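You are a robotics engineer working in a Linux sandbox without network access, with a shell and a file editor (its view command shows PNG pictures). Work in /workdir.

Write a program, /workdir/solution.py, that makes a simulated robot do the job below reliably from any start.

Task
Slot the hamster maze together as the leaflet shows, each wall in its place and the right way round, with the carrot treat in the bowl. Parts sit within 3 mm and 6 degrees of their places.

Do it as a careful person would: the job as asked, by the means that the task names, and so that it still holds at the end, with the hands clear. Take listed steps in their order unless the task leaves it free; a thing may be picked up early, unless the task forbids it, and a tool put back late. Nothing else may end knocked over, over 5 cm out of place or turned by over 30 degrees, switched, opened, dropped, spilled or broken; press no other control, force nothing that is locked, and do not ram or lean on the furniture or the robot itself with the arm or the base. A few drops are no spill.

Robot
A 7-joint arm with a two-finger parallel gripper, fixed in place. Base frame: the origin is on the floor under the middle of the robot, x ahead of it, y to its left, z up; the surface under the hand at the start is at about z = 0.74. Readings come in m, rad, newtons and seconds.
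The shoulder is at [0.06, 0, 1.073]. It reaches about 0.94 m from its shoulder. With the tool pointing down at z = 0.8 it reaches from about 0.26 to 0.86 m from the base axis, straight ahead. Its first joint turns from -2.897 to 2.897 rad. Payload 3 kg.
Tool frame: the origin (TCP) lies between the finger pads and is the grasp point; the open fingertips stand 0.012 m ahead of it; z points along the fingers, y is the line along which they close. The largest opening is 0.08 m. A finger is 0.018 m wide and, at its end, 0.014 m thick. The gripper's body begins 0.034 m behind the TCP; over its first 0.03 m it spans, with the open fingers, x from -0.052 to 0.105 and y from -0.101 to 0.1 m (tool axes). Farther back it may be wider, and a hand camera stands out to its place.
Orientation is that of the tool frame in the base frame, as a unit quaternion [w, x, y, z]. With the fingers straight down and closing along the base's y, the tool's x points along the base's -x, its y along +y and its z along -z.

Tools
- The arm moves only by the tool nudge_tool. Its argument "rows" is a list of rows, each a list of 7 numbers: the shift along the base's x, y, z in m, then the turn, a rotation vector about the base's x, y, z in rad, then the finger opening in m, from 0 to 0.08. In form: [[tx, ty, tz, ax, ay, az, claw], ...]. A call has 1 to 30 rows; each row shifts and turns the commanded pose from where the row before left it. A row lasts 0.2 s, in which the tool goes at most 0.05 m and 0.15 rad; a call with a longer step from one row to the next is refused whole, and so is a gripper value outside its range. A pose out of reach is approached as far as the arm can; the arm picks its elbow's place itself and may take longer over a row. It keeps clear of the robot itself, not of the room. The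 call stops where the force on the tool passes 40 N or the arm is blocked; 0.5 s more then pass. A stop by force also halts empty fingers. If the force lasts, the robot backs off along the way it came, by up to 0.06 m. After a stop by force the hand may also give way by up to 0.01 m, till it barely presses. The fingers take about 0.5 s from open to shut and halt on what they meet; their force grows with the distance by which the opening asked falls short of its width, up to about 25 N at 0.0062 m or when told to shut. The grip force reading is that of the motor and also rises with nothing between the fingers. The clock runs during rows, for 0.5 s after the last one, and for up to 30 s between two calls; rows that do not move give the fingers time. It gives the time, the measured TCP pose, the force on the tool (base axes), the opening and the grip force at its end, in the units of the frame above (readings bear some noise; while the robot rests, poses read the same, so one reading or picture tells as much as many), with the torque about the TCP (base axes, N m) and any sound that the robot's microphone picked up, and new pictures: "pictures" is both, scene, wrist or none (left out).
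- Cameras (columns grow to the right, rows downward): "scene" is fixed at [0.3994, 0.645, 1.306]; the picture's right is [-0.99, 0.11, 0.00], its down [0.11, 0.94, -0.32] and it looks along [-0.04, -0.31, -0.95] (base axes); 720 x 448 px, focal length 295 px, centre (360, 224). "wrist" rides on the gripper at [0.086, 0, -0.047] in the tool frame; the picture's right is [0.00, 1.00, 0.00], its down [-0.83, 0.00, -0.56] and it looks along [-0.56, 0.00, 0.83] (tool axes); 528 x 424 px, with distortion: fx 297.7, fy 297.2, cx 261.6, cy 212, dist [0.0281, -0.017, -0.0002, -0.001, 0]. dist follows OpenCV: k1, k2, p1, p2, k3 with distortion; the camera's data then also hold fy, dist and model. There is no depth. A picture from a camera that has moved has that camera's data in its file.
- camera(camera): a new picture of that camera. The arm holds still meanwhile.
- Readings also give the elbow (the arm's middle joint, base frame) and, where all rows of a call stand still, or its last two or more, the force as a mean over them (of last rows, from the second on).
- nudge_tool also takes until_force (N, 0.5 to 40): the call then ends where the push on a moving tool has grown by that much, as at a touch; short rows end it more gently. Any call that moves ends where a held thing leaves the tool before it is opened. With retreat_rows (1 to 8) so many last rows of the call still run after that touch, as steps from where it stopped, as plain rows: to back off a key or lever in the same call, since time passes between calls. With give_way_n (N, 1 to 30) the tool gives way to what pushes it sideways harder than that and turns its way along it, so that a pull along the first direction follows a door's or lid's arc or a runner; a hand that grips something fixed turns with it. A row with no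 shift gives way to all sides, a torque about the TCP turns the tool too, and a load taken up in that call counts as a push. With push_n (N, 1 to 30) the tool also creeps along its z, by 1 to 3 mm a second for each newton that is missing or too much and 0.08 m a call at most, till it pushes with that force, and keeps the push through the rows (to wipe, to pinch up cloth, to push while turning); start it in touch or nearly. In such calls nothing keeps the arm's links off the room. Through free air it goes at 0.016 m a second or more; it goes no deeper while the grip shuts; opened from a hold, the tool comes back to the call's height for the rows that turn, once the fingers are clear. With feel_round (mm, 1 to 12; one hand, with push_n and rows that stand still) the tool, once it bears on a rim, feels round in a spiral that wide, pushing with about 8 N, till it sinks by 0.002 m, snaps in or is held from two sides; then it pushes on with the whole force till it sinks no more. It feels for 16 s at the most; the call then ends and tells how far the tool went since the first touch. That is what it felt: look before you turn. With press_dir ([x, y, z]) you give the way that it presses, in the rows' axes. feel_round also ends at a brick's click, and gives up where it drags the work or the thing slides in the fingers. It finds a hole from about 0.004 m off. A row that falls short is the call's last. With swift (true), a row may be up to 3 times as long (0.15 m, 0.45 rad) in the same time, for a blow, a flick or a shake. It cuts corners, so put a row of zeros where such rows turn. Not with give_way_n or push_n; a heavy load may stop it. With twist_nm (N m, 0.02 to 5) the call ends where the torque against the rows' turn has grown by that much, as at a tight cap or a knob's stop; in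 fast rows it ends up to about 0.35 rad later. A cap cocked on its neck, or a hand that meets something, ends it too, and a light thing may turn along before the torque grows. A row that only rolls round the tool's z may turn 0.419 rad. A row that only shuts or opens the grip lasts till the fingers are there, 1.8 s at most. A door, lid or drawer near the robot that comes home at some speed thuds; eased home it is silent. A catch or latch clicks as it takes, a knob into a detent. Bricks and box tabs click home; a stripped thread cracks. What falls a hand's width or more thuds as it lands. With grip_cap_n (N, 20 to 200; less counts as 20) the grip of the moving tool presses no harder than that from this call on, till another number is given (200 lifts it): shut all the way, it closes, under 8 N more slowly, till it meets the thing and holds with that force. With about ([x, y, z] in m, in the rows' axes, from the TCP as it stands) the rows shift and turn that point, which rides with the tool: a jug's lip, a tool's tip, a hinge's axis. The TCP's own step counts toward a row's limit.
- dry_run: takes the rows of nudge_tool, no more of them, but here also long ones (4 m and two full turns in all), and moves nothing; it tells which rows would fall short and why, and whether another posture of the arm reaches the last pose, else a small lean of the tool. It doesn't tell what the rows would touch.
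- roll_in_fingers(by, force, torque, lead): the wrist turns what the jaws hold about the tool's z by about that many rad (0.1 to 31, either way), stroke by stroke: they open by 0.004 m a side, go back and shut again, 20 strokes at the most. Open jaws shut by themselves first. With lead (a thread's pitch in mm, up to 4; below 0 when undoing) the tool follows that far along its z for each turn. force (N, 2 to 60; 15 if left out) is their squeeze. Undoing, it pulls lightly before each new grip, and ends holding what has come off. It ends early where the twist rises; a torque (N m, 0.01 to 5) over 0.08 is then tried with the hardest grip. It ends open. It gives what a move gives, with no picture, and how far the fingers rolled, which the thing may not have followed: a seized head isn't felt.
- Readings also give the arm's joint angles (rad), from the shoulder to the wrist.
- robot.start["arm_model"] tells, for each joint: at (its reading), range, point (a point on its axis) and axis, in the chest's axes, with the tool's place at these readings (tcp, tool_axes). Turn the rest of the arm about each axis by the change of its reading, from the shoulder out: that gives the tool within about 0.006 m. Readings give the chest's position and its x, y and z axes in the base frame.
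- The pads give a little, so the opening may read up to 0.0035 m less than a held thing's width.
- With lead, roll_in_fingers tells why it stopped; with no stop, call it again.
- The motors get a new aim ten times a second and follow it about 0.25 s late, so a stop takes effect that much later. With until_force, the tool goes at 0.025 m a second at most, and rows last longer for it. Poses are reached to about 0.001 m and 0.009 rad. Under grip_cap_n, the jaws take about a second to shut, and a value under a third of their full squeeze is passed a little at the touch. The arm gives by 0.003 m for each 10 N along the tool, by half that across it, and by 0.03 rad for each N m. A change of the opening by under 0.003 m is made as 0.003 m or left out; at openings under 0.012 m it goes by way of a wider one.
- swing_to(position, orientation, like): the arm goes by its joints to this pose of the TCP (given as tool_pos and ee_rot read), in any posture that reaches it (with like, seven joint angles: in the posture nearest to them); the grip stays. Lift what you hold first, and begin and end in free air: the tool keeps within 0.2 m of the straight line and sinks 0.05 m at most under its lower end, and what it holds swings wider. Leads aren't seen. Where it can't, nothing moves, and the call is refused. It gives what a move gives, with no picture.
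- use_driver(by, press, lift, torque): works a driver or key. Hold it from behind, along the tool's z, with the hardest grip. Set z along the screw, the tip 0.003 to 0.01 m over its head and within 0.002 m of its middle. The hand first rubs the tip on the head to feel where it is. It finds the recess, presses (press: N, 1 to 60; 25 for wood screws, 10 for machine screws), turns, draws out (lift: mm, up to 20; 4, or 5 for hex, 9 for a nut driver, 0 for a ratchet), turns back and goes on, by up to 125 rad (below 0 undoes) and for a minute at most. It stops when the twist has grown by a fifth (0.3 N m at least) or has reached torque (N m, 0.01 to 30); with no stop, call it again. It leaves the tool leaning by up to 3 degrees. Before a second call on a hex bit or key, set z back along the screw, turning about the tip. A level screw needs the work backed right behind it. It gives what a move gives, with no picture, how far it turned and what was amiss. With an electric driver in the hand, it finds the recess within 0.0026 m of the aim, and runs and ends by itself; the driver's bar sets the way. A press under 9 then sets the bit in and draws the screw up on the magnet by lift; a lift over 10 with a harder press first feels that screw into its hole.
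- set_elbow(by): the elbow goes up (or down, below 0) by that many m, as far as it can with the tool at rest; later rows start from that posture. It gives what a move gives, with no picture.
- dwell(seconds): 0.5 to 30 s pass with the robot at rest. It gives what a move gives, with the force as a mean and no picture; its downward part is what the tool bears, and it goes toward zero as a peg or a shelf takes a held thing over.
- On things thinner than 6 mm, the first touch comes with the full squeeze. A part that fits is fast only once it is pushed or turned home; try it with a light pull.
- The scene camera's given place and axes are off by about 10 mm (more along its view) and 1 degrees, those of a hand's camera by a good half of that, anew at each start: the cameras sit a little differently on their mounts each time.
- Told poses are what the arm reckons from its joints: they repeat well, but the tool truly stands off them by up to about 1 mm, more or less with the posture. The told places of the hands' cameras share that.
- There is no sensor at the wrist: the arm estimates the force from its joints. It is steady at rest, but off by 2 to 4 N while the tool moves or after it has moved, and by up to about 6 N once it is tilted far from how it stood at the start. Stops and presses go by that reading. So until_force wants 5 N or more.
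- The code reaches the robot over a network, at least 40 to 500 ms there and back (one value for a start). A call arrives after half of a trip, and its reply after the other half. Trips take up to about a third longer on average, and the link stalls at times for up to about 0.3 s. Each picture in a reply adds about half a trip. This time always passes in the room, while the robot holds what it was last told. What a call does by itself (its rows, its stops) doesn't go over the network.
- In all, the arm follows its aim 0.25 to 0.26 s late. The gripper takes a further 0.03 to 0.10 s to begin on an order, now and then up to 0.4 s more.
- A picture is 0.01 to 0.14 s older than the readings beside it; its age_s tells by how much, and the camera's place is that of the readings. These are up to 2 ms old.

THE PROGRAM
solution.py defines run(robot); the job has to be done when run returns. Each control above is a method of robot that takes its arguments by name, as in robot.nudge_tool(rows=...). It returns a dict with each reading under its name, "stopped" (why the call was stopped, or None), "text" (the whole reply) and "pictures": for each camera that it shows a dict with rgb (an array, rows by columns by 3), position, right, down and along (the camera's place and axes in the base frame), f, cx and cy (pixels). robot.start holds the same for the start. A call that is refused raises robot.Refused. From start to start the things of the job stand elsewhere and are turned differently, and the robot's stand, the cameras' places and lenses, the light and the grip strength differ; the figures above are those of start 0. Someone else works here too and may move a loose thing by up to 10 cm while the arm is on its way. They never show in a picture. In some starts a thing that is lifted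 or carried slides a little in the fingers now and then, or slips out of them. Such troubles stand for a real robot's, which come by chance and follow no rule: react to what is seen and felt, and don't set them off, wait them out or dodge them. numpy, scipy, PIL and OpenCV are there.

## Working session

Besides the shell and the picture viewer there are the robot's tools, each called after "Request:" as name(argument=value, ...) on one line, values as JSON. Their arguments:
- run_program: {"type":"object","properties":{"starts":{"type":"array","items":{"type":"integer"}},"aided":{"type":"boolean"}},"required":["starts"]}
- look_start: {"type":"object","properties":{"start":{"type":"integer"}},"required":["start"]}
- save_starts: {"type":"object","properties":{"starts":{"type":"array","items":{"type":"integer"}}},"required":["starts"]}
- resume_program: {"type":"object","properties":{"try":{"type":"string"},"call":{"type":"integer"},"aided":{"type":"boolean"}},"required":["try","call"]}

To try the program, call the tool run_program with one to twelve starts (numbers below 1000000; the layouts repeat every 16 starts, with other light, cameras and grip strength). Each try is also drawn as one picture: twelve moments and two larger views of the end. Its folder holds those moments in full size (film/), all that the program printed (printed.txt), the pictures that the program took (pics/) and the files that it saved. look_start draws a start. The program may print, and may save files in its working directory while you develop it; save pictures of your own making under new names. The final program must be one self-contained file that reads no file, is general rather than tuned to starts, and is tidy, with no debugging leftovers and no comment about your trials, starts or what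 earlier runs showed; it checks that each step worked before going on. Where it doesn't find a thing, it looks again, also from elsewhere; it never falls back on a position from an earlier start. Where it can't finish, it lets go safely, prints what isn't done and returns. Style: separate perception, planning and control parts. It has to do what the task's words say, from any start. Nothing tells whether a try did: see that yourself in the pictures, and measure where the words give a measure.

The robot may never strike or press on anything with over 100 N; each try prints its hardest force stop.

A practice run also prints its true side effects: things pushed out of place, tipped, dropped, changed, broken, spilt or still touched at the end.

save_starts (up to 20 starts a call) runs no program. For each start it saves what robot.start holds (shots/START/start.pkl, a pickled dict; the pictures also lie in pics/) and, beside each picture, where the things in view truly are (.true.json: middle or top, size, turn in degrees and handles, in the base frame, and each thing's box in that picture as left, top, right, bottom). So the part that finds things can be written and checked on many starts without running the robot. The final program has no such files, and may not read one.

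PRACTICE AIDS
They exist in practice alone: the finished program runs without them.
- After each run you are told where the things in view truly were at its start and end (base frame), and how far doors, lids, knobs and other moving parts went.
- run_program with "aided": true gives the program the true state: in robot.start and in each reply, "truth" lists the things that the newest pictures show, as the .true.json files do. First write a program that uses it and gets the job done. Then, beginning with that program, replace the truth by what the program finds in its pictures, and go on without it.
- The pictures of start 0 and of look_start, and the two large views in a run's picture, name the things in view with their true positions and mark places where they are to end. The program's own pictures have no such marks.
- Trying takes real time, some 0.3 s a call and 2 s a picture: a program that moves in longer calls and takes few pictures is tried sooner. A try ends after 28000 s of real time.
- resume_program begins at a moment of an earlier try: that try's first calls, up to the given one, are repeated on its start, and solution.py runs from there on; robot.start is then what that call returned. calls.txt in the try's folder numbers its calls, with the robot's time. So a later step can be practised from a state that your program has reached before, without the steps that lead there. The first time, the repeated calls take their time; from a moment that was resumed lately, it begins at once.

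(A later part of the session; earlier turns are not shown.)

Request:
run_program(starts=[206,207,208,209,210,211,212,213,214,215,216,217])

```text
start 206: the program ran to its end; ended at 583 s after 361 calls; force stops 0; side effects: maze marker0 is still touched; picture: runs/063_start206/film.png
truly, at the start (base frame, m): green long wall middle [0.388, 0.496, 0.79], turned -45.0 degrees; yellow long wall middle [0.459, 0.566, 0.79], turned -45.0 degrees; blue long wall middle [0.353, 0.46, 0.79], turned -45.0 degrees; brown long wall middle [0.424, 0.531, 0.79], turned -45.0 degrees; brown cross wall middle [0.769, 0.122, 0.784], turned -45.0 degrees; red cross wall middle [0.832, 0.059, 0.784], turned -45.0 degrees; white cross wall middle [0.737, 0.154, 0.784], turned -45.0 degrees; pink cross wall middle [0.8, 0.091, 0.784], turned -45.0 degrees; brown cross wall middle [0.864, 0.027, 0.784], turned -45.0 degrees; green marker post middle [0.263, 0.451, 0.809], turned -45.0 degrees; red marker post middle [0.305, 0.409, 0.809], turned -45.0 degrees; treat bowl middle [0.321, 0.338, 0.762], turned -21.0 degrees; carrot treat middle [0.518, 0.069, 0.747], turned 143.0 degrees; hamster maze work board middle [0.571, 0.278, 0.752], turned -45.0 degrees; maze floor middle [0.595, 0.274, 0.757], turned -45.0 degrees
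truly, at the end (base frame, m): green long wall middle [0.541, 0.216, 0.794], turned -45.0 degrees; yellow long wall middle [0.583, 0.259, 0.794], turned -45.0 degrees; blue long wall middle [0.625, 0.302, 0.794], turned -45.0 degrees; brown long wall middle [0.667, 0.344, 0.794], turned -44.0 degrees; brown cross wall middle [0.519, 0.365, 0.8], turned -45.0 degrees; red cross wall middle [0.561, 0.322, 0.8], turned -45.0 degrees; white cross wall middle [0.604, 0.28, 0.8], turned -44.0 degrees; pink cross wall middle [0.647, 0.238, 0.8], turned -44.0 degrees; brown cross wall middle [0.689, 0.197, 0.8], turned -44.0 degrees; green marker post middle [0.582, 0.236, 0.959], turned -105.0 degrees; red marker post middle [0.585, 0.131, 0.814], turned -98.0 degrees; treat bowl middle [0.627, 0.174, 0.766], turned 12.0 degrees; carrot treat middle [0.625, 0.173, 0.765], turned 135.0 degrees; maze floor middle [0.597, 0.272, 0.757], turned -44.0 degrees; hamster maze work board middle [0.571, 0.278, 0.752], turned -45.0 degrees; leaflet middle [0.837, 0.446, 0.873], turned -46.0 degrees
#358 green post: the green post was not found
#361 Not in place: green post.
calls [30, 25, 24, 21, 17, 21, 22, 21, 21, 18, 22, 22, 72] pics 131 real 839

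start 207: the program ran to its end; ended at 633 s after 327 calls; force stops 0; side effects: none; picture: runs/063_start207/film.png
truly, at the start (base frame, m): green long wall middle [0.317, 0.566, 0.79], turned -45.0 degrees; yellow long wall middle [0.388, 0.637, 0.79], turned -45.0 degrees; blue long wall middle [0.282, 0.531, 0.79], turned -45.0 degrees; brown long wall middle [0.353, 0.602, 0.79], turned -45.0 degrees; brown cross wall middle [0.698, 0.193, 0.784], turned -45.0 degrees; red cross wall middle [0.762, 0.129, 0.784], turned -45.0 degrees; white cross wall middle [0.666, 0.225, 0.784], turned -45.0 degrees; pink cross wall middle [0.73, 0.161, 0.784], turned -45.0 degrees; brown cross wall middle [0.793, 0.098, 0.784], turned -45.0 degrees; green marker post middle [0.192, 0.522, 0.809], turned -45.0 degrees; red marker post middle [0.235, 0.479, 0.809], turned -45.0 degrees; treat bowl middle [0.214, 0.422, 0.762], turned -106.0 degrees; carrot treat middle [0.504, 0.159, 0.756], turned -145.0 degrees; maze floor middle [0.524, 0.344, 0.757], turned -45.0 degrees; hamster maze work board middle [0.5, 0.349, 0.752], turned -45.0 degrees
truly, at the end (base frame, m): green long wall middle [0.468, 0.289, 0.794], turned -45.0 degrees; yellow long wall middle [0.511, 0.331, 0.794], turned -45.0 degrees; blue long wall middle [0.553, 0.373, 0.794], turned -45.0 degrees; brown long wall middle [0.596, 0.415, 0.794], turned -45.0 degrees; brown cross wall middle [0.447, 0.437, 0.8], turned -45.0 degrees; red cross wall middle [0.49, 0.394, 0.8], turned -45.0 degrees; white cross wall middle [0.532, 0.352, 0.8], turned -45.0 degrees; pink cross wall middle [0.574, 0.309, 0.8], turned -45.0 degrees; brown cross wall middle [0.616, 0.267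, 0.8], turned -45.0 degrees; green marker post middle [0.358, 0.356, 0.813], turned -122.0 degrees; red marker post middle [0.511, 0.204, 0.814], turned -123.0 degrees; treat bowl middle [0.553, 0.246, 0.766], turned -136.0 degrees; carrot treat middle [0.552, 0.246, 0.765], turned -135.0 degrees; maze floor middle [0.524, 0.344, 0.757], turned -45.0 degrees; hamster maze work board middle [0.5, 0.349, 0.752], turned -45.0 degrees; leaflet middle [0.77, 0.561, 0.873], turned -62.0 degrees
#327 The maze is complete.
calls [30, 25, 33, 20, 20, 21, 25, 21, 18, 22, 21, 19, 27] pics 114 real 879

start 208: the program ran to its end; ended at 659 s after 347 calls; force stops 0; side effects: none; picture: runs/063_start208/film.png
truly, at the start (base frame, m): green long wall middle [0.317, 0.566, 0.79], turned -45.0 degrees; yellow long wall middle [0.388, 0.637, 0.79], turned -45.0 degrees; blue long wall middle [0.282, 0.531, 0.79], turned -45.0 degrees; brown long wall middle [0.353, 0.602, 0.79], turned -45.0 degrees; brown cross wall middle [0.698, 0.193, 0.784], turned -45.0 degrees; red cross wall middle [0.762, 0.129, 0.784], turned -45.0 degrees; white cross wall middle [0.666, 0.225, 0.784], turned -45.0 degrees; pink cross wall middle [0.73, 0.161, 0.784], turned -45.0 degrees; brown cross wall middle [0.793, 0.098, 0.784], turned -45.0 degrees; green marker post middle [0.192, 0.522, 0.809], turned -45.0 degrees; red marker post middle [0.235, 0.479, 0.809], turned -45.0 degrees; treat bowl middle [0.281, 0.344, 0.762], turned 171.0 degrees; carrot treat middle [0.507, 0.158, 0.756], turned -131.0 degrees; maze floor middle [0.524, 0.344, 0.757], turned -45.0 degrees; hamster maze work board middle [0.5, 0.349, 0.752], turned -45.0 degrees; leaflet middle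 [0.764, 0.547, 0.873], turned -47.0 degrees
truly, at the end (base frame, m): green long wall middle [0.469, 0.288, 0.794], turned -45.0 degrees; yellow long wall middle [0.511, 0.331, 0.794], turned -45.0 degrees; blue long wall middle [0.553, 0.373, 0.794], turned -45.0 degrees; brown long wall middle [0.595, 0.416, 0.794], turned -45.0 degrees; brown cross wall middle [0.447, 0.437, 0.8], turned -45.0 degrees; red cross wall middle [0.49, 0.394, 0.8], turned -45.0 degrees; white cross wall middle [0.532, 0.352, 0.8], turned -45.0 degrees; pink cross wall middle [0.574, 0.31, 0.8], turned -45.0 degrees; brown cross wall middle [0.617, 0.268, 0.8], turned -45.0 degrees; green marker post middle [0.358, 0.356, 0.813], turned -122.0 degrees; red marker post middle [0.511, 0.204, 0.813], turned -126.0 degrees; treat bowl middle [0.553, 0.247, 0.766], turned 161.0 degrees; carrot treat middle [0.553, 0.247, 0.765], turned -135.0 degrees; maze floor middle [0.524, 0.344, 0.757], turned -45.0 degrees; hamster maze work board middle [0.5, 0.349, 0.752], turned -45.0 degrees; leaflet middle [0.764, 0.547, 0.873], turned -47.0 degrees
#347 The maze is complete.
calls [27, 25, 25, 18, 20, 18, 26, 21, 21, 22, 21, 52, 27] pics 121 real 871

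start 209: the program ran to its end; ended at 730 s after 385 calls; force stops 0; side effects: maze marker0 is still touched; picture: runs/063_start209/film.png
truly, at the start (base frame, m): green long wall middle [0.388, 0.637, 0.79], turned -45.0 degrees; yellow long wall middle [0.459, 0.708, 0.79], turned -45.0 degrees; blue long wall middle [0.353, 0.602, 0.79], turned -45.0 degrees; brown long wall middle [0.424, 0.672, 0.79], turned -45.0 degrees; brown cross wall middle [0.769, 0.264, 0.784], turned -45.0 degrees; red cross wall middle [0.832, 0.2, 0.784], turned -45.0 degrees; white cross wall middle [0.737, 0.296, 0.784], turned -45.0 degrees; pink cross wall middle [0.8, 0.232, 0.784], turned -45.0 degrees; brown cross wall middle [0.864, 0.168, 0.784], turned -45.0 degrees; green marker post middle [0.263, 0.593, 0.809], turned -45.0 degrees; red marker post middle [0.305, 0.55, 0.809], turned -45.0 degrees; treat bowl middle [0.296, 0.435, 0.753], turned 35.0 degrees; carrot treat middle [0.61, 0.161, 0.756], turned 6.0 degrees; hamster maze work board middle [0.571, 0.419, 0.752], turned -45.0 degrees; maze floor middle [0.595, 0.415, 0.757], turned -45.0 degrees
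truly, at the end (base frame, m): green long wall middle [0.542, 0.358, 0.794], turned -44.0 degrees; yellow long wall middle [0.584, 0.401, 0.794], turned -44.0 degrees; blue long wall middle [0.626, 0.444, 0.794], turned -44.0 degrees; brown long wall middle [0.668, 0.486, 0.794], turned -45.0 degrees; brown cross wall middle [0.519, 0.507, 0.8], turned -45.0 degrees; red cross wall middle [0.563, 0.464, 0.8], turned -45.0 degrees; white cross wall middle [0.605, 0.422, 0.8], turned -45.0 degrees; pink cross wall middle [0.648, 0.38, 0.8], turned -45.0 degrees; brown cross wall middle [0.691, 0.338, 0.8], turned -45.0 degrees; green marker post middle [0.585, 0.377, 0.96], turned -120.0 degrees; red marker post middle [0.586, 0.273, 0.814], turned -101.0 degrees; treat bowl middle [0.627, 0.316, 0.766], turned 19.0 degrees; carrot treat middle [0.626, 0.316, 0.765], turned 46.0 degrees; maze floor middle [0.597, 0.414, 0.757], turned -45.0 degrees; hamster maze work board middle [0.571, 0.42, 0.752], turned -45.0 degrees; leaflet middle [0.793, 0.677, 0.873], turned -38.0 degrees
#382 green post: the green post was not found
#385 Not in place: green post.
calls [27, 25, 22, 25, 21, 46, 25, 18, 19, 20, 21, 21, 70] pics 140 real 1026

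start 210: the program ran to its end; ended at 565 s after 333 calls; force stops 0; side effects: none; picture: runs/063_start210/film.png
truly, at the start (base frame, m): green long wall middle [0.575, 0.176, 0.79], turned -90.0 degrees; yellow long wall middle [0.675, 0.176, 0.79], turned -90.0 degrees; blue long wall middle [0.525, 0.176, 0.79], turned -90.0 degrees; brown long wall middle [0.625, 0.176, 0.79], turned -90.0 degrees; brown cross wall middle [0.58, -0.357, 0.784], turned -90.0 degrees; red cross wall middle [0.58, -0.447, 0.784], turned -90.0 degrees; white cross wall middle [0.58, -0.312, 0.784], turned -90.0 degrees; pink cross wall middle [0.58, -0.402, 0.784], turned -90.0 degrees; brown cross wall middle [0.58, -0.492, 0.784], turned -90.0 degrees; green marker post middle [0.455, 0.233, 0.809], turned -90.0 degrees; red marker post middle [0.455, 0.173, 0.809], turned -90.0 degrees; treat bowl middle [0.369, 0.029, 0.753], turned -140.0 degrees; carrot treat middle [0.403, -0.283, 0.756], turned -6.0 degrees; maze floor middle [0.564, -0.127, 0.757], turned -90.0 degrees; hamster maze work board middle [0.55, -0.107, 0.752], turned -90.0 degrees
truly, at the end (base frame, m): green long wall middle [0.485, -0.127, 0.794], turned -90.0 degrees; yellow long wall middle [0.545, -0.127, 0.794], turned -90.0 degrees; blue long wall middle [0.605, -0.126, 0.794], turned -90.0 degrees; brown long wall middle [0.665, -0.126, 0.794], turned -90.0 degrees; brown cross wall middle [0.575, -0.007, 0.8], turned -90.0 degrees; red cross wall middle [0.575, -0.067, 0.8], turned -90.0 degrees; white cross wall middle [0.575, -0.126, 0.8], turned -90.0 degrees; pink cross wall middle [0.575, -0.187, 0.8], turned -90.0 degrees; brown cross wall middle [0.575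, -0.246, 0.8], turned -90.0 degrees; green marker post middle [0.455, 0.0, 0.814], turned -167.0 degrees; red marker post middle [0.455, -0.217, 0.813], turned -167.0 degrees; treat bowl middle [0.515, -0.217, 0.766], turned -146.0 degrees; carrot treat middle [0.515, -0.217, 0.765], turned 0.0 degrees; maze floor middle [0.564, -0.127, 0.757], turned -90.0 degrees; hamster maze work board middle [0.55, -0.107, 0.752], turned -90.0 degrees; leaflet middle [0.888, -0.159, 0.873], turned -100.0 degrees
#333 The maze is complete.
calls [27, 22, 25, 21, 21, 20, 26, 22, 24, 22, 21, 22, 30] pics 113 real 772

start 211: the program ran to its end; ended at 793 s after 382 calls; force stops 0; side effects: none; picture: runs/063_start211/film.png
truly, at the start (base frame, m): green long wall middle [0.388, 0.566, 0.79], turned -45.0 degrees; yellow long wall middle [0.459, 0.637, 0.79], turned -45.0 degrees; blue long wall middle [0.353, 0.531, 0.79], turned -45.0 degrees; brown long wall middle [0.424, 0.602, 0.79], turned -45.0 degrees; brown cross wall middle [0.769, 0.193, 0.784], turned -45.0 degrees; red cross wall middle [0.832, 0.129, 0.784], turned -45.0 degrees; white cross wall middle [0.737, 0.225, 0.784], turned -45.0 degrees; pink cross wall middle [0.8, 0.161, 0.784], turned -45.0 degrees; brown cross wall middle [0.864, 0.098, 0.784], turned -45.0 degrees; green marker post middle [0.263, 0.522, 0.809], turned -45.0 degrees; red marker post middle [0.305, 0.479, 0.809], turned -45.0 degrees; treat bowl middle [0.311, 0.359, 0.758], turned -20.0 degrees; carrot treat middle [0.624, 0.034, 0.747], turned -176.0 degrees
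truly, at the end (base frame, m): green long wall middle [0.539, 0.289, 0.794], turned -45.0 degrees; yellow long wall middle [0.581, 0.331, 0.794], turned -45.0 degrees; blue long wall middle [0.624, 0.374, 0.794], turned -45.0 degrees; brown long wall middle [0.666, 0.416, 0.794], turned -45.0 degrees; brown cross wall middle [0.517, 0.437, 0.8], turned -45.0 degrees; red cross wall middle [0.56, 0.395, 0.8], turned -45.0 degrees; white cross wall middle [0.602, 0.352, 0.8], turned -45.0 degrees; pink cross wall middle [0.645, 0.31, 0.8], turned -45.0 degrees; brown cross wall middle [0.687, 0.268, 0.8], turned -45.0 degrees; green marker post middle [0.429, 0.356, 0.813], turned -107.0 degrees; red marker post middle [0.581, 0.204, 0.813], turned -102.0 degrees; treat bowl middle [0.624, 0.246, 0.766], turned 5.0 degrees; carrot treat middle [0.625, 0.244, 0.765], turned 134.0 degrees; maze floor middle [0.595, 0.345, 0.757], turned -45.0 degrees; hamster maze work board middle [0.571, 0.349, 0.752], turned -45.0 degrees; leaflet middle [0.786, 0.563, 0.873], turned -45.0 degrees
#92 blue long wall: it slid in the fingers
#271 pink cross wall: it slid in the fingers
#382 The maze is complete.
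calls [30, 26, 55, 20, 21, 21, 25, 21, 21, 52, 21, 22, 23] pics 133 real 1107

start 212: the program ran to its end; ended at 723 s after 401 calls; force stops 0; side effects: none; picture: runs/063_start212/film.png
truly, at the start (base frame, m): green long wall middle [0.459, 0.496, 0.79], turned -45.0 degrees; yellow long wall middle [0.53, 0.566, 0.79], turned -45.0 degrees; blue long wall middle [0.424, 0.46, 0.79], turned -45.0 degrees; brown long wall middle [0.494, 0.531, 0.79], turned -45.0 degrees; brown cross wall middle [0.839, 0.122, 0.784], turned -45.0 degrees; red cross wall middle [0.903, 0.059, 0.784], turned -45.0 degrees; white cross wall middle [0.808, 0.154, 0.784], turned -45.0 degrees; pink cross wall middle [0.871, 0.091, 0.784], turned -45.0 degrees; brown cross wall middle [0.935, 0.027, 0.784], turned -45.0 degrees; green marker post middle [0.334, 0.451, 0.809], turned -45.0 degrees; red marker post middle [0.376, 0.409, 0.809], turned -45.0 degrees; treat bowl middle [0.453, 0.305, 0.762], turned -140.0 degrees; carrot treat middle [0.733, 0.112, 0.756], turned -51.0 degrees; hamster maze work board middle [0.641, 0.278, 0.752], turned -45.0 degrees; maze floor middle [0.665, 0.274, 0.757], turned -45.0 degrees
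truly, at the end (base frame, m): green long wall middle [0.61, 0.218, 0.794], turned -45.0 degrees; yellow long wall middle [0.652, 0.26, 0.794], turned -45.0 degrees; blue long wall middle [0.695, 0.303, 0.794], turned -45.0 degrees; brown long wall middle [0.737, 0.345, 0.794], turned -45.0 degrees; brown cross wall middle [0.589, 0.366, 0.8], turned -45.0 degrees; red cross wall middle [0.631, 0.324, 0.8], turned -45.0 degrees; white cross wall middle [0.674, 0.281, 0.8], turned -45.0 degrees; pink cross wall middle [0.716, 0.239, 0.8], turned -45.0 degrees; brown cross wall middle [0.759, 0.196, 0.8], turned -45.0 degrees; green marker post middle [0.499, 0.286, 0.813], turned -102.0 degrees; red marker post middle [0.652, 0.133, 0.813], turned -100.0 degrees; treat bowl middle [0.695, 0.175, 0.766], turned -77.0 degrees; carrot treat middle [0.696, 0.177, 0.765], turned -40.0 degrees; maze floor middle [0.666, 0.274, 0.757], turned -45.0 degrees; hamster maze work board middle [0.641, 0.278, 0.752], turned -45.0 degrees; leaflet middle [0.888, 0.497, 0.873], turned -40.0 degrees
#401 The maze is complete.
calls [31, 25, 26, 19, 20, 21, 26, 46, 21, 22, 41, 53, 26] pics 138 real 987

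start 213: the program ran to its end; ended at 554 s after 333 calls; force stops 0; side effects: none; picture: runs/063_start213/film.png
truly, at the start (base frame, m): green long wall middle [0.424, 0.531, 0.79], turned -45.0 degrees; yellow long wall middle [0.494, 0.602, 0.79], turned -45.0 degrees; blue long wall middle [0.388, 0.496, 0.79], turned -45.0 degrees; brown long wall middle [0.459, 0.566, 0.79], turned -45.0 degrees; brown cross wall middle [0.804, 0.158, 0.784], turned -45.0 degrees; red cross wall middle [0.868, 0.094, 0.784], turned -45.0 degrees; white cross wall middle [0.772, 0.19, 0.784], turned -45.0 degrees; pink cross wall middle [0.836, 0.126, 0.784], turned -45.0 degrees; brown cross wall middle [0.899, 0.062, 0.784], turned -45.0 degrees; green marker post middle [0.298, 0.486, 0.809], turned -45.0 degrees; red marker post middle [0.341, 0.444, 0.809], turned -45.0 degrees; treat bowl middle [0.326, 0.337, 0.757], turned 36.0 degrees; carrot treat middle [0.639, 0.058, 0.756], turned -175.0 degrees; maze floor middle [0.63, 0.309, 0.757], turned -45.0 degrees; hamster maze work board middle [0.606, 0.313, 0.752], turned -45.0 degrees
truly, at the end (base frame, m): green long wall middle [0.575, 0.254, 0.794], turned -45.0 degrees; yellow long wall middle [0.617, 0.296, 0.794], turned -45.0 degrees; blue long wall middle [0.659, 0.338, 0.794], turned -45.0 degrees; brown long wall middle [0.702, 0.381, 0.794], turned -45.0 degrees; brown cross wall middle [0.553, 0.402, 0.8], turned -45.0 degrees; red cross wall middle [0.596, 0.36, 0.8], turned -45.0 degrees; white cross wall middle [0.638, 0.317, 0.8], turned -45.0 degrees; pink cross wall middle [0.681, 0.275, 0.8], turned -45.0 degrees; brown cross wall middle [0.723, 0.232,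 0.8], turned -45.0 degrees; green marker post middle [0.464, 0.321, 0.813], turned -87.0 degrees; red marker post middle [0.616, 0.168, 0.813], turned -101.0 degrees; treat bowl middle [0.659, 0.211, 0.766], turned 81.0 degrees; carrot treat middle [0.66, 0.212, 0.765], turned -136.0 degrees; maze floor middle [0.63, 0.309, 0.757], turned -45.0 degrees; hamster maze work board middle [0.606, 0.313, 0.752], turned -45.0 degrees; leaflet middle [0.867, 0.498, 0.873], turned -51.0 degrees
#333 The maze is complete.
calls [29, 26, 25, 24, 21, 20, 26, 21, 21, 22, 18, 21, 34] pics 117 real 807

start 214: the program ran to its end; ended at 541 s after 314 calls; force stops 0; side effects: none; picture: runs/063_start214/film.png
truly, at the start (base frame, m): green long wall middle [0.424, 0.531, 0.79], turned -45.0 degrees; yellow long wall middle [0.494, 0.602, 0.79], turned -45.0 degrees; blue long wall middle [0.388, 0.496, 0.79], turned -45.0 degrees; brown long wall middle [0.459, 0.566, 0.79], turned -45.0 degrees; brown cross wall middle [0.804, 0.158, 0.784], turned -45.0 degrees; red cross wall middle [0.868, 0.094, 0.784], turned -45.0 degrees; white cross wall middle [0.772, 0.189, 0.784], turned -45.0 degrees; pink cross wall middle [0.836, 0.126, 0.784], turned -45.0 degrees; brown cross wall middle [0.899, 0.062, 0.784], turned -45.0 degrees; green marker post middle [0.298, 0.486, 0.809], turned -45.0 degrees; red marker post middle [0.341, 0.444, 0.809], turned -45.0 degrees; treat bowl middle [0.317, 0.345, 0.757], turned 131.0 degrees; carrot treat middle [0.622, 0.081, 0.756], turned 142.0 degrees
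truly, at the end (base frame, m): green long wall middle [0.574, 0.253, 0.794], turned -45.0 degrees; yellow long wall middle [0.617, 0.296, 0.794], turned -45.0 degrees; blue long wall middle [0.659, 0.338, 0.794], turned -45.0 degrees; brown long wall middle [0.702, 0.38, 0.794], turned -45.0 degrees; brown cross wall middle [0.553, 0.402, 0.8], turned -45.0 degrees; red cross wall middle [0.596, 0.36, 0.8], turned -45.0 degrees; white cross wall middle [0.638, 0.317, 0.8], turned -45.0 degrees; pink cross wall middle [0.68, 0.275, 0.8], turned -45.0 degrees; brown cross wall middle [0.723, 0.232, 0.8], turned -45.0 degrees; green marker post middle [0.464, 0.321, 0.813], turned -103.0 degrees; red marker post middle [0.616, 0.168, 0.813], turned -103.0 degrees; treat bowl middle [0.66, 0.211, 0.766], turned 171.0 degrees; carrot treat middle [0.659, 0.211, 0.765], turned 135.0 degrees; maze floor middle [0.63, 0.309, 0.757], turned -45.0 degrees; hamster maze work board middle [0.606, 0.313, 0.752], turned -45.0 degrees; leaflet middle [0.834, 0.507, 0.873], turned -49.0 degrees
#314 The maze is complete.
calls [26, 25, 25, 21, 18, 20, 22, 21, 20, 21, 23, 21, 26] pics 111 real 759

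start 215: the program ran to its end; ended at 622 s after 348 calls; force stops 0; side effects: none; picture: runs/063_start215/film.png
truly, at the start (base frame, m): green long wall middle [0.388, 0.566, 0.79], turned -45.0 degrees; yellow long wall middle [0.459, 0.637, 0.79], turned -45.0 degrees; blue long wall middle [0.353, 0.531, 0.79], turned -45.0 degrees; brown long wall middle [0.424, 0.602, 0.79], turned -45.0 degrees; brown cross wall middle [0.769, 0.193, 0.784], turned -45.0 degrees; red cross wall middle [0.832, 0.129, 0.784], turned -45.0 degrees; white cross wall middle [0.737, 0.225, 0.784], turned -45.0 degrees; pink cross wall middle [0.8, 0.161, 0.784], turned -45.0 degrees; brown cross wall middle [0.864, 0.098, 0.784], turned -45.0 degrees; green marker post middle [0.263, 0.522, 0.809], turned -45.0 degrees; red marker post middle [0.305, 0.479, 0.809], turned -45.0 degrees; treat bowl middle [0.35, 0.445, 0.762], turned 90.0 degrees; carrot treat middle [0.618, 0.075, 0.756], turned -4.0 degrees
truly, at the end (base frame, m): green long wall middle [0.54, 0.289, 0.794], turned -45.0 degrees; yellow long wall middle [0.582, 0.331, 0.794], turned -45.0 degrees; blue long wall middle [0.625, 0.374, 0.794], turned -45.0 degrees; brown long wall middle [0.667, 0.416, 0.794], turned -45.0 degrees; brown cross wall middle [0.519, 0.437, 0.8], turned -45.0 degrees; red cross wall middle [0.561, 0.395, 0.8], turned -45.0 degrees; white cross wall middle [0.604, 0.352, 0.8], turned -45.0 degrees; pink cross wall middle [0.646, 0.31, 0.8], turned -45.0 degrees; brown cross wall middle [0.688, 0.267, 0.8], turned -45.0 degrees; green marker post middle [0.429, 0.356, 0.813], turned -124.0 degrees; red marker post middle [0.582, 0.204, 0.813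], turned -104.0 degrees; treat bowl middle [0.624, 0.246, 0.766], turned 85.0 degrees; carrot treat middle [0.624, 0.246, 0.765], turned 45.0 degrees; maze floor middle [0.595, 0.344, 0.757], turned -45.0 degrees; hamster maze work board middle [0.571, 0.349, 0.752], turned -45.0 degrees; leaflet middle [0.807, 0.573, 0.873], turned -41.0 degrees
#36 bowl: the bowl is not in the fingers
#348 The maze is complete.
calls [45, 25, 25, 20, 21, 21, 26, 18, 21, 21, 22, 33, 26] pics 122 real 830

start 216: the program ran to its end; ended at 661 s after 367 calls; force stops 0; side effects: none; picture: runs/063_start216/film.png
truly, at the start (base frame, m): green long wall middle [0.424, 0.531, 0.79], turned -45.0 degrees; yellow long wall middle [0.494, 0.602, 0.79], turned -45.0 degrees; blue long wall middle [0.388, 0.496, 0.79], turned -45.0 degrees; brown long wall middle [0.459, 0.566, 0.79], turned -45.0 degrees; brown cross wall middle [0.804, 0.158, 0.784], turned -45.0 degrees; red cross wall middle [0.868, 0.094, 0.784], turned -45.0 degrees; white cross wall middle [0.772, 0.189, 0.784], turned -45.0 degrees; pink cross wall middle [0.836, 0.126, 0.784], turned -45.0 degrees; brown cross wall middle [0.899, 0.062, 0.784], turned -45.0 degrees; green marker post middle [0.298, 0.486, 0.809], turned -45.0 degrees; red marker post middle [0.341, 0.444, 0.809], turned -45.0 degrees; treat bowl middle [0.346, 0.383, 0.762], turned 90.0 degrees; carrot treat middle [0.607, 0.127, 0.756], turned -9.0 degrees; hamster maze work board middle [0.606, 0.313, 0.752], turned -45.0 degrees; maze floor middle [0.63, 0.309, 0.757], turned -45.0 degrees
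truly, at the end (base frame, m): green long wall middle [0.574, 0.253, 0.794], turned -45.0 degrees; yellow long wall middle [0.617, 0.296, 0.794], turned -45.0 degrees; blue long wall middle [0.659, 0.338, 0.794], turned -45.0 degrees; brown long wall middle [0.701, 0.381, 0.794], turned -45.0 degrees; brown cross wall middle [0.553, 0.402, 0.8], turned -45.0 degrees; red cross wall middle [0.596, 0.359, 0.8], turned -45.0 degrees; white cross wall middle [0.638, 0.317, 0.8], turned -45.0 degrees; pink cross wall middle [0.681, 0.274, 0.8], turned -45.0 degrees; brown cross wall middle [0.723, 0.232, 0.8], turned -45.0 degrees; green marker post middle [0.463, 0.322, 0.814], turned -101.0 degrees; red marker post middle [0.617, 0.169, 0.813], turned -103.0 degrees; treat bowl middle [0.659, 0.21, 0.766], turned 135.0 degrees; carrot treat middle [0.657, 0.21, 0.765], turned -62.0 degrees; maze floor middle [0.63, 0.309, 0.757], turned -45.0 degrees; hamster maze work board middle [0.606, 0.313, 0.752], turned -45.0 degrees; leaflet middle [0.852, 0.479, 0.873], turned -49.0 degrees
#109 brown long wall: it slipped out of the fingers
#129 brown long wall: it slid in the fingers
#367 The maze is complete.
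calls [28, 25, 24, 68, 20, 21, 22, 20, 21, 22, 21, 22, 27] pics 129 real 917

start 217: the program ran to its end; ended at 784 s after 226 calls; force stops 0; side effects: none; picture: runs/063_start217/film.png
truly, at the start (base frame, m): green long wall middle [0.317, 0.566, 0.79], turned -45.0 degrees; yellow long wall middle [0.388, 0.637, 0.79], turned -45.0 degrees; blue long wall middle [0.282, 0.531, 0.79], turned -45.0 degrees; brown long wall middle [0.353, 0.602, 0.79], turned -45.0 degrees; brown cross wall middle [0.698, 0.193, 0.784], turned -45.0 degrees; red cross wall middle [0.762, 0.129, 0.784], turned -45.0 degrees; white cross wall middle [0.666, 0.225, 0.784], turned -45.0 degrees; pink cross wall middle [0.73, 0.161, 0.784], turned -45.0 degrees; brown cross wall middle [0.793, 0.098, 0.784], turned -45.0 degrees; green marker post middle [0.192, 0.522, 0.809], turned -45.0 degrees; red marker post middle [0.235, 0.479, 0.809], turned -45.0 degrees; treat bowl middle [0.286, 0.403, 0.762], turned -91.0 degrees; carrot treat middle [0.572, 0.018, 0.747], turned -101.0 degrees; hamster maze work board middle [0.5, 0.349, 0.752], turned -45.0 degrees; maze floor middle [0.524, 0.344, 0.757], turned -45.0 degrees
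truly, at the end (base frame, m): green long wall middle [0.467, 0.288, 0.794], turned -45.0 degrees; yellow long wall middle [0.388, 0.637, 0.79], turned -45.0 degrees; blue long wall middle [0.553, 0.373, 0.794], turned -45.0 degrees; brown long wall middle [0.595, 0.416, 0.794], turned -45.0 degrees; brown cross wall middle [0.698, 0.193, 0.784], turned -45.0 degrees; red cross wall middle [0.762, 0.129, 0.784], turned -45.0 degrees; white cross wall middle [0.666, 0.225, 0.784], turned -45.0 degrees; pink cross wall middle [0.73, 0.161, 0.784], turned -45.0 degrees; brown cross wall middle [0.793, 0.098, 0.784], turned -45.0 degrees; green marker post middle [0.192, 0.522, 0.809], turned -45.0 degrees; red marker post middle [0.235, 0.479, 0.809], turned -45.0 degrees; treat bowl middle [0.552, 0.246, 0.766], turned -91.0 degrees; carrot treat middle [0.552, 0.247, 0.765], turned 128.0 degrees; maze floor middle [0.524, 0.344, 0.757], turned -45.0 degrees; hamster maze work board middle [0.5, 0.349, 0.752], turned -45.0 degrees; leaflet middle [0.733, 0.601, 0.873], turned -33.0 degrees
#106 brown long wall: it slid in the fingers
#222 green long wall: the green long wall was not found
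#226 Not in place: green long wall, yellow long wall, white cross wall, red cross wall, brown cross wall, pink cross wall, brown cross wall, red post, green post.
calls [27, 24, 24, 49, 78] pics 85 real 1162
```

```bash
cd /workdir; cat sl.sh; grep -n "== green post" runs/063_start206/log.txt; awk '/== green post/{p=1} p' runs/063_start206/log.txt | cut -c1-190 | head -90
```

```text
#!/bin/bash
# short log from a call number on: sl.sh try from [to]
awk -v a=$2 -v b=${3:-9999} '/^   #/{n=substr($1,2)+0} n>=a && n<=b' runs/$1/log.txt | grep -v "^   #\|measure\|sight\|rises\|overview" | sed 's/TRUE c/T/; s/ tilt.*//; s/  */ /g' | cut -c1-${W:-140}
343:== green post (call 289)
== green post (call 289)
 take c[-360.  -109.    44.5] yaw 0.0 roll 0.0 pitch -0.0 hold [ 0.   0.  89.7] lean -0 
   #290 nudge t480 at[-360.2 -109.5  115.5] off[-0.2 -0.5 -0.2] [-0.  -0.5 -0.4] F[ 1.3 -0.8  1.5] gap 31.9 q3 0.85 w-0.4,0.6 
   #291 set_e t481 at[-360.  -108.8  116.1] off[-0.   0.2  0.4] [-0.1 -0.4 -0.4] F[ 1.1 -2.5  1.5] gap 31.9 q3 0.62 w-0.2,0.6  out of reach, approached as far as the arm can: row 1
   #293 nudge t482 at[-360.4 -109.5  104.2] off[-0.3 -0.2  0.3] [-0.  -0.5 -0.4] F[ 1.3  0.3 -0.1] gap 31.9 q3 0.60 w-0.3,0.6 
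   #294 nudge t484 at[-359.9 -109.5   74.4] off[ 0.1 -0.2  0.5] [-0.  -0.5 -0.4] F[ 1.5 -0.9  1.4] gap 31.9 q3 0.55 w-0.4,0.5 
   #295 nudge t485 at[-360.  -109.3   74.9] off[ 0. -0.  1.] [ 0.2 -0.4 -0.4] F[ 0.5 -0.8  1.4] gap 7.1 q3 0.55 w-0.4,0.5 
   #297 nudge t486 at[-360.2 -109.4   88.8] off[-0.1 -0.2 -0.1] [-0.  -0.5 -0.5] F[2.9 0.9 1. ] gap 7.3 q3 0.58 w-0.3,0.5 
   #298 nudge t492 at[-125.7 -109.3  119.4] off[ 0.3 -0.7  0.4] [-0.1 -0.2 -0.3] F[1.1 0.2 1.1] gap 7.3 q3 0.38 w-0.1,0.5 
  sight c[-125.8 -109.    89.1] yaw 89.6 roll -0.3 pitch -0.0 
   #300 nudge t494 at[-125.7 -108.9   94.6] off[ 0.4 -0.3  0.1] [-0.2 -0.1 -0.2] F[ 0.1 -1.3  0.5] gap 7.3 q3 0.36 w-0.1,0.5 
  sight c[-126.  -108.9   64.5] yaw 90.1 roll 0.2 pitch 0.1 
   #302 nudge t495 at[-125.7 -108.9   94.6] off[ 0.5 -0.1  0.2] [-0.3  0.2 -0.1] F[ 0.2 -1.2  0.5] gap 7.3 q3 0.36 w-0.1,0.5 
  sight c[-126.  -108.9   64.6] yaw 90.1 roll 0.2 pitch 0.1 
   #304 nudge t496 at[-126.  -108.8   94.6] off[0.2 0.1 0.3] [-0.4 -0.2 -0.4] F[ 0.8 -0.8  1.5] gap 7.3 q3 0.36 w-0.1,0.5 
   #305 nudge t499 at[-125.5 -109.    79.1] off[ 0.7 -0.1  5.1] [-0.4 -0.2 -0.4] F[ 0.8 -0.8  1.2] gap 7.3 q3 0.34 w-0.2,0.4 TOUCH
  rises [0.1 0.1]
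   #306 nudge t500 at[-128.4 -109.3   79. ] off[-2.8 -0.3 -0.1] [-0.2  0.7  0.1] F[-6.  -1.1  2.4] gap 24.4 q3 0.35 w-0.2,0.4 
   #307 nudge t502 at[-126.4 -109.   118.5] off[-0.9  0.  -0.6] [ 0.  0. -0.] F[ 2.1 -0.1  1.2] gap 25.2 q3 0.38 w-0.1,0.5 
   #308 nudge t504 at[-162.2  -99.1  145.4] off[-0.8  0.4 -0.4] [ 0.1 -0.   0.2] F[ 3.3 -1.9  0.3] gap 25.2 q3 0.41 w-0.6,0.7 
   #310 nudge t507 at[-91.  -99.5 145.4] off[-0.5  0.3 -0.4] [ 0.4 -0.1  0.1] F[ 1.4  1.  -0.5] gap 25.4 q3 0.36 w0.4,0.8 
 confirm pic108 green post 0.24 c[-129.1 -109.7   47.7] yaw 90.0 roll -2.7 pitch 0.1 
   #312 nudge t512 at[-64.2 -67.7 300.4] off[-0.4  0.2 -0.2] [ 0.2 -0.1 -0.1] F[ 1.8 -1.1  0.1] gap 25.4 q3 0.33 w0.3,1.2 
   #314 nudge t514 at[-238.9   37.9  307.9] off[-0.4 -0.2 -0.7] [ 0.2  0.1 -0.1] F[ 1.9  0.1 -1.7] gap 25.2 q3 0.46 w-0.4,1.8 
 floor moved [ 2.5 -0.3  0. ] [0.  0.  0.5]
 overview pics 109 110
   #316 nudge t518 at[-273.7 -217.2  233.2] off[-0.7 -0.  -0. ] [ 0.2 -0.1  0.2] F[ 2.8 -0.4  1.1] gap 25.2 q3 0.51 w0.0,0.9 
   #318 nudge t520 at[-167.1 -217.   232.5] off[-0.   0.2 -0.7] [ 0.4 -0.2  0. ] F[ 0.1 -1.1 -0.4] gap 25.2 q3 0.05 w0.3,0.9 
   #320 nudge t522 at[ -53.7 -217.2  232.3] off[-0.7  0.  -0.9] [0.2 0.1 0.4] F[ 1.6 -1.3 -1.3] gap 25.2 q3 0.16 w-0.2,0.8 
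   #322 nudge t525 at[  52.6 -217.6  232.8] off[-0.3 -0.4 -0.4] [ 0.4 -0.2  0.1] F[ 0.7 -0.   0.2] gap 25.2 q3 -0.20 w0.2,1.0 
   #324 nudge t528 at[-273.3  -17.8  232.2] off[-0.3 -0.6 -1.1] [0.4 0.1 0.2] F[ 1.  -0.1 -0.2] gap 25.2 q3 0.34 w-0.3,1.0 
   #326 nudge t531 at[-167.3  -17.5  233.1] off[-0.2 -0.3 -0.2] [ 0.3 -0.2  0.1] F[ 0.3 -0.3 -1. ] gap 25.2 q3 0.28 w0.2,0.9 
   #328 nudge t533 at[-53.2 -17.6 232.7] off[-0.2 -0.4 -0.6] [0.3 0.1 0.2] F[ 0.6 -0.8 -0.1] gap 25.2 q3 0.17 w-0.3,0.9 
   #330 nudge t536 at[ 52.7 -17.2 232.2] off[-0.3 -0.  -1.1] [ 0.2 -0.1  0.3] F[ 1.2 -0.4  0.2] gap 25.2 q3 0.14 w0.2,1.1 
   #332 nudge t540 at[-473.7 -216.7  232.9] off[-0.8  0.5 -0.3] [ 0.4 -0.   0.3] F[ 1.3 -1.4  1.5] gap 25.2 q3 0.87 w-0.1,1.0 
   #333 set_e t541 at[-473.7 -216.6  233. ] off[-0.7  0.6 -0.2] [ 0.4 -0.   0.3] F[ 1.2 -1.5  1.4] gap 25.2 q3 0.87 w-0.1,1.0  out of reach, approached as far as the arm can: row 1
   #335 nudge t544 at[-367.2 -216.9  232.7] off[-0.2  0.3 -0.5] [ 0.5 -0.1  0. ] F[ 0.5 -0.9 -0.3] gap 25.2 q3 0.44 w0.5,0.8 
   #337 nudge t548 at[ 116.3 -216.1  232.5] off[-0.8  1.1 -0.7] [0.4 0.1 0.5] F[-0.6  0.1  0.3] gap 25.2 q3 -0.01 w-0.3,0.7 
   #338 nudge t549 at[ 116.8 -217.9  233.4] off[-0.2 -0.7  0.2] [-0.1 -0.1 -0.1] F[ 0.6 -0.2 -1.2] gap 25.2 q3 -0.00 w-0.3,0.7 
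   #340 nudge t551 at[ 223.  -217.6  233. ] off[-0.  -0.4 -0.2] [-0.1  0.   0.1] F[ 0.3 -0.1  0.2] gap 25.2 q3 -0.16 w0.2,1.1 
   #342 nudge t557 at[-472.6  -18.3  233. ] off[ 0.4 -1.1 -0.3] [-0.2  0.1 -0.4] F[ 1.4 -0.1 -1.6] gap 25.2 q3 0.57 w-0.4,1.2 
   #344 nudge t559 at[-366.4  -18.6  233.4] off[ 0.6 -1.4  0.1] [ 0.1 -0.2  0.1] F[ 2.1 -1.1  1.8] gap 25.2 q3 0.65 w0.1,0.8 
   #345 nudge t560 at[-367.6  -17.6  233.5] off[-0.6 -0.4  0.2] [-0.1  0.3  0.1] F[ 1.9 -1.1  0.9] gap 25.2 q3 0.66 w0.1,0.8 
   #347 nudge t565 at[116.4 -17.2 232.7] off[-0.7  0.  -0.6] [-0.4  0.2 -0.2] F[ 2.  -1.   0.4] gap 25.2 q3 0.27 w-0.3,0.9 
   #349 nudge t567 at[222.4 -17.3 233.1] off[-0.5 -0.1 -0.1] [-0.1  0.  -0.3] F[ 0.8 -1.1 -0.7] gap 25.2 q3 0.30 w0.0,1.3 
   #351 nudge t570 at[ 326.4 -217.4  232.9] off[-0.6 -0.2 -0.3] [-0.3  0.2 -0.4] F[1.5 0.2 1.4] gap 25.2 q3 0.13 w-0.2,0.8 
   #353 nudge t572 at[ 432.8 -217.7  233.2] off[-0.2 -0.5 -0. ] [-0.4  0.  -0.1] F[ 2.7 -0.1  0. ] gap 25.2 q3 0.15 w0.0,1.5 
   #355 nudge t575 at[326.7 -17.2 233.1] off[-0.4  0.  -0.1] [-0.4  0.1 -0.3] F[ 2.3  0.6 -1.8] gap 25.2 q3 0.10 w-0.3,1.0 
   #357 nudge t577 at[354.6 -87.6 233.4] off[-0.4 -0.1  0.2] [-0.5 -0.1 -0.1] F[ 2.2 -0.1  1.6] gap 25.2 q3 0.19 w0.0,1.5 
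>> green post: the green post was not found
   #359 nudge t578 at[354.6 -87.6 233.5] off[-0.4 -0.1  0.3] [-0.5 -0.1 -0.1] F[ 2.2 -0.1  1.6] gap 45.4 q3 0.19 w0.0,1.5 
   #360 nudge t580 at[354.6 -87.6 233.4] off[-0.4 -0.1  0.2] [-0.5 -0.1 -0.1] F[ 2.2 -0.1  1.6] gap 45.4 q3 0.19 w0.0,1.5 
   #361 nudge t583 at[ -1.2 -30.2 224.5] off[-1.2  0.2  0.1] [-0.2  0.1 -0.6] F[ 1.8 -0.6  1.6] gap 45.4 q3 0.33 w-0.1,1.1 
>> Not in place: green post.
```

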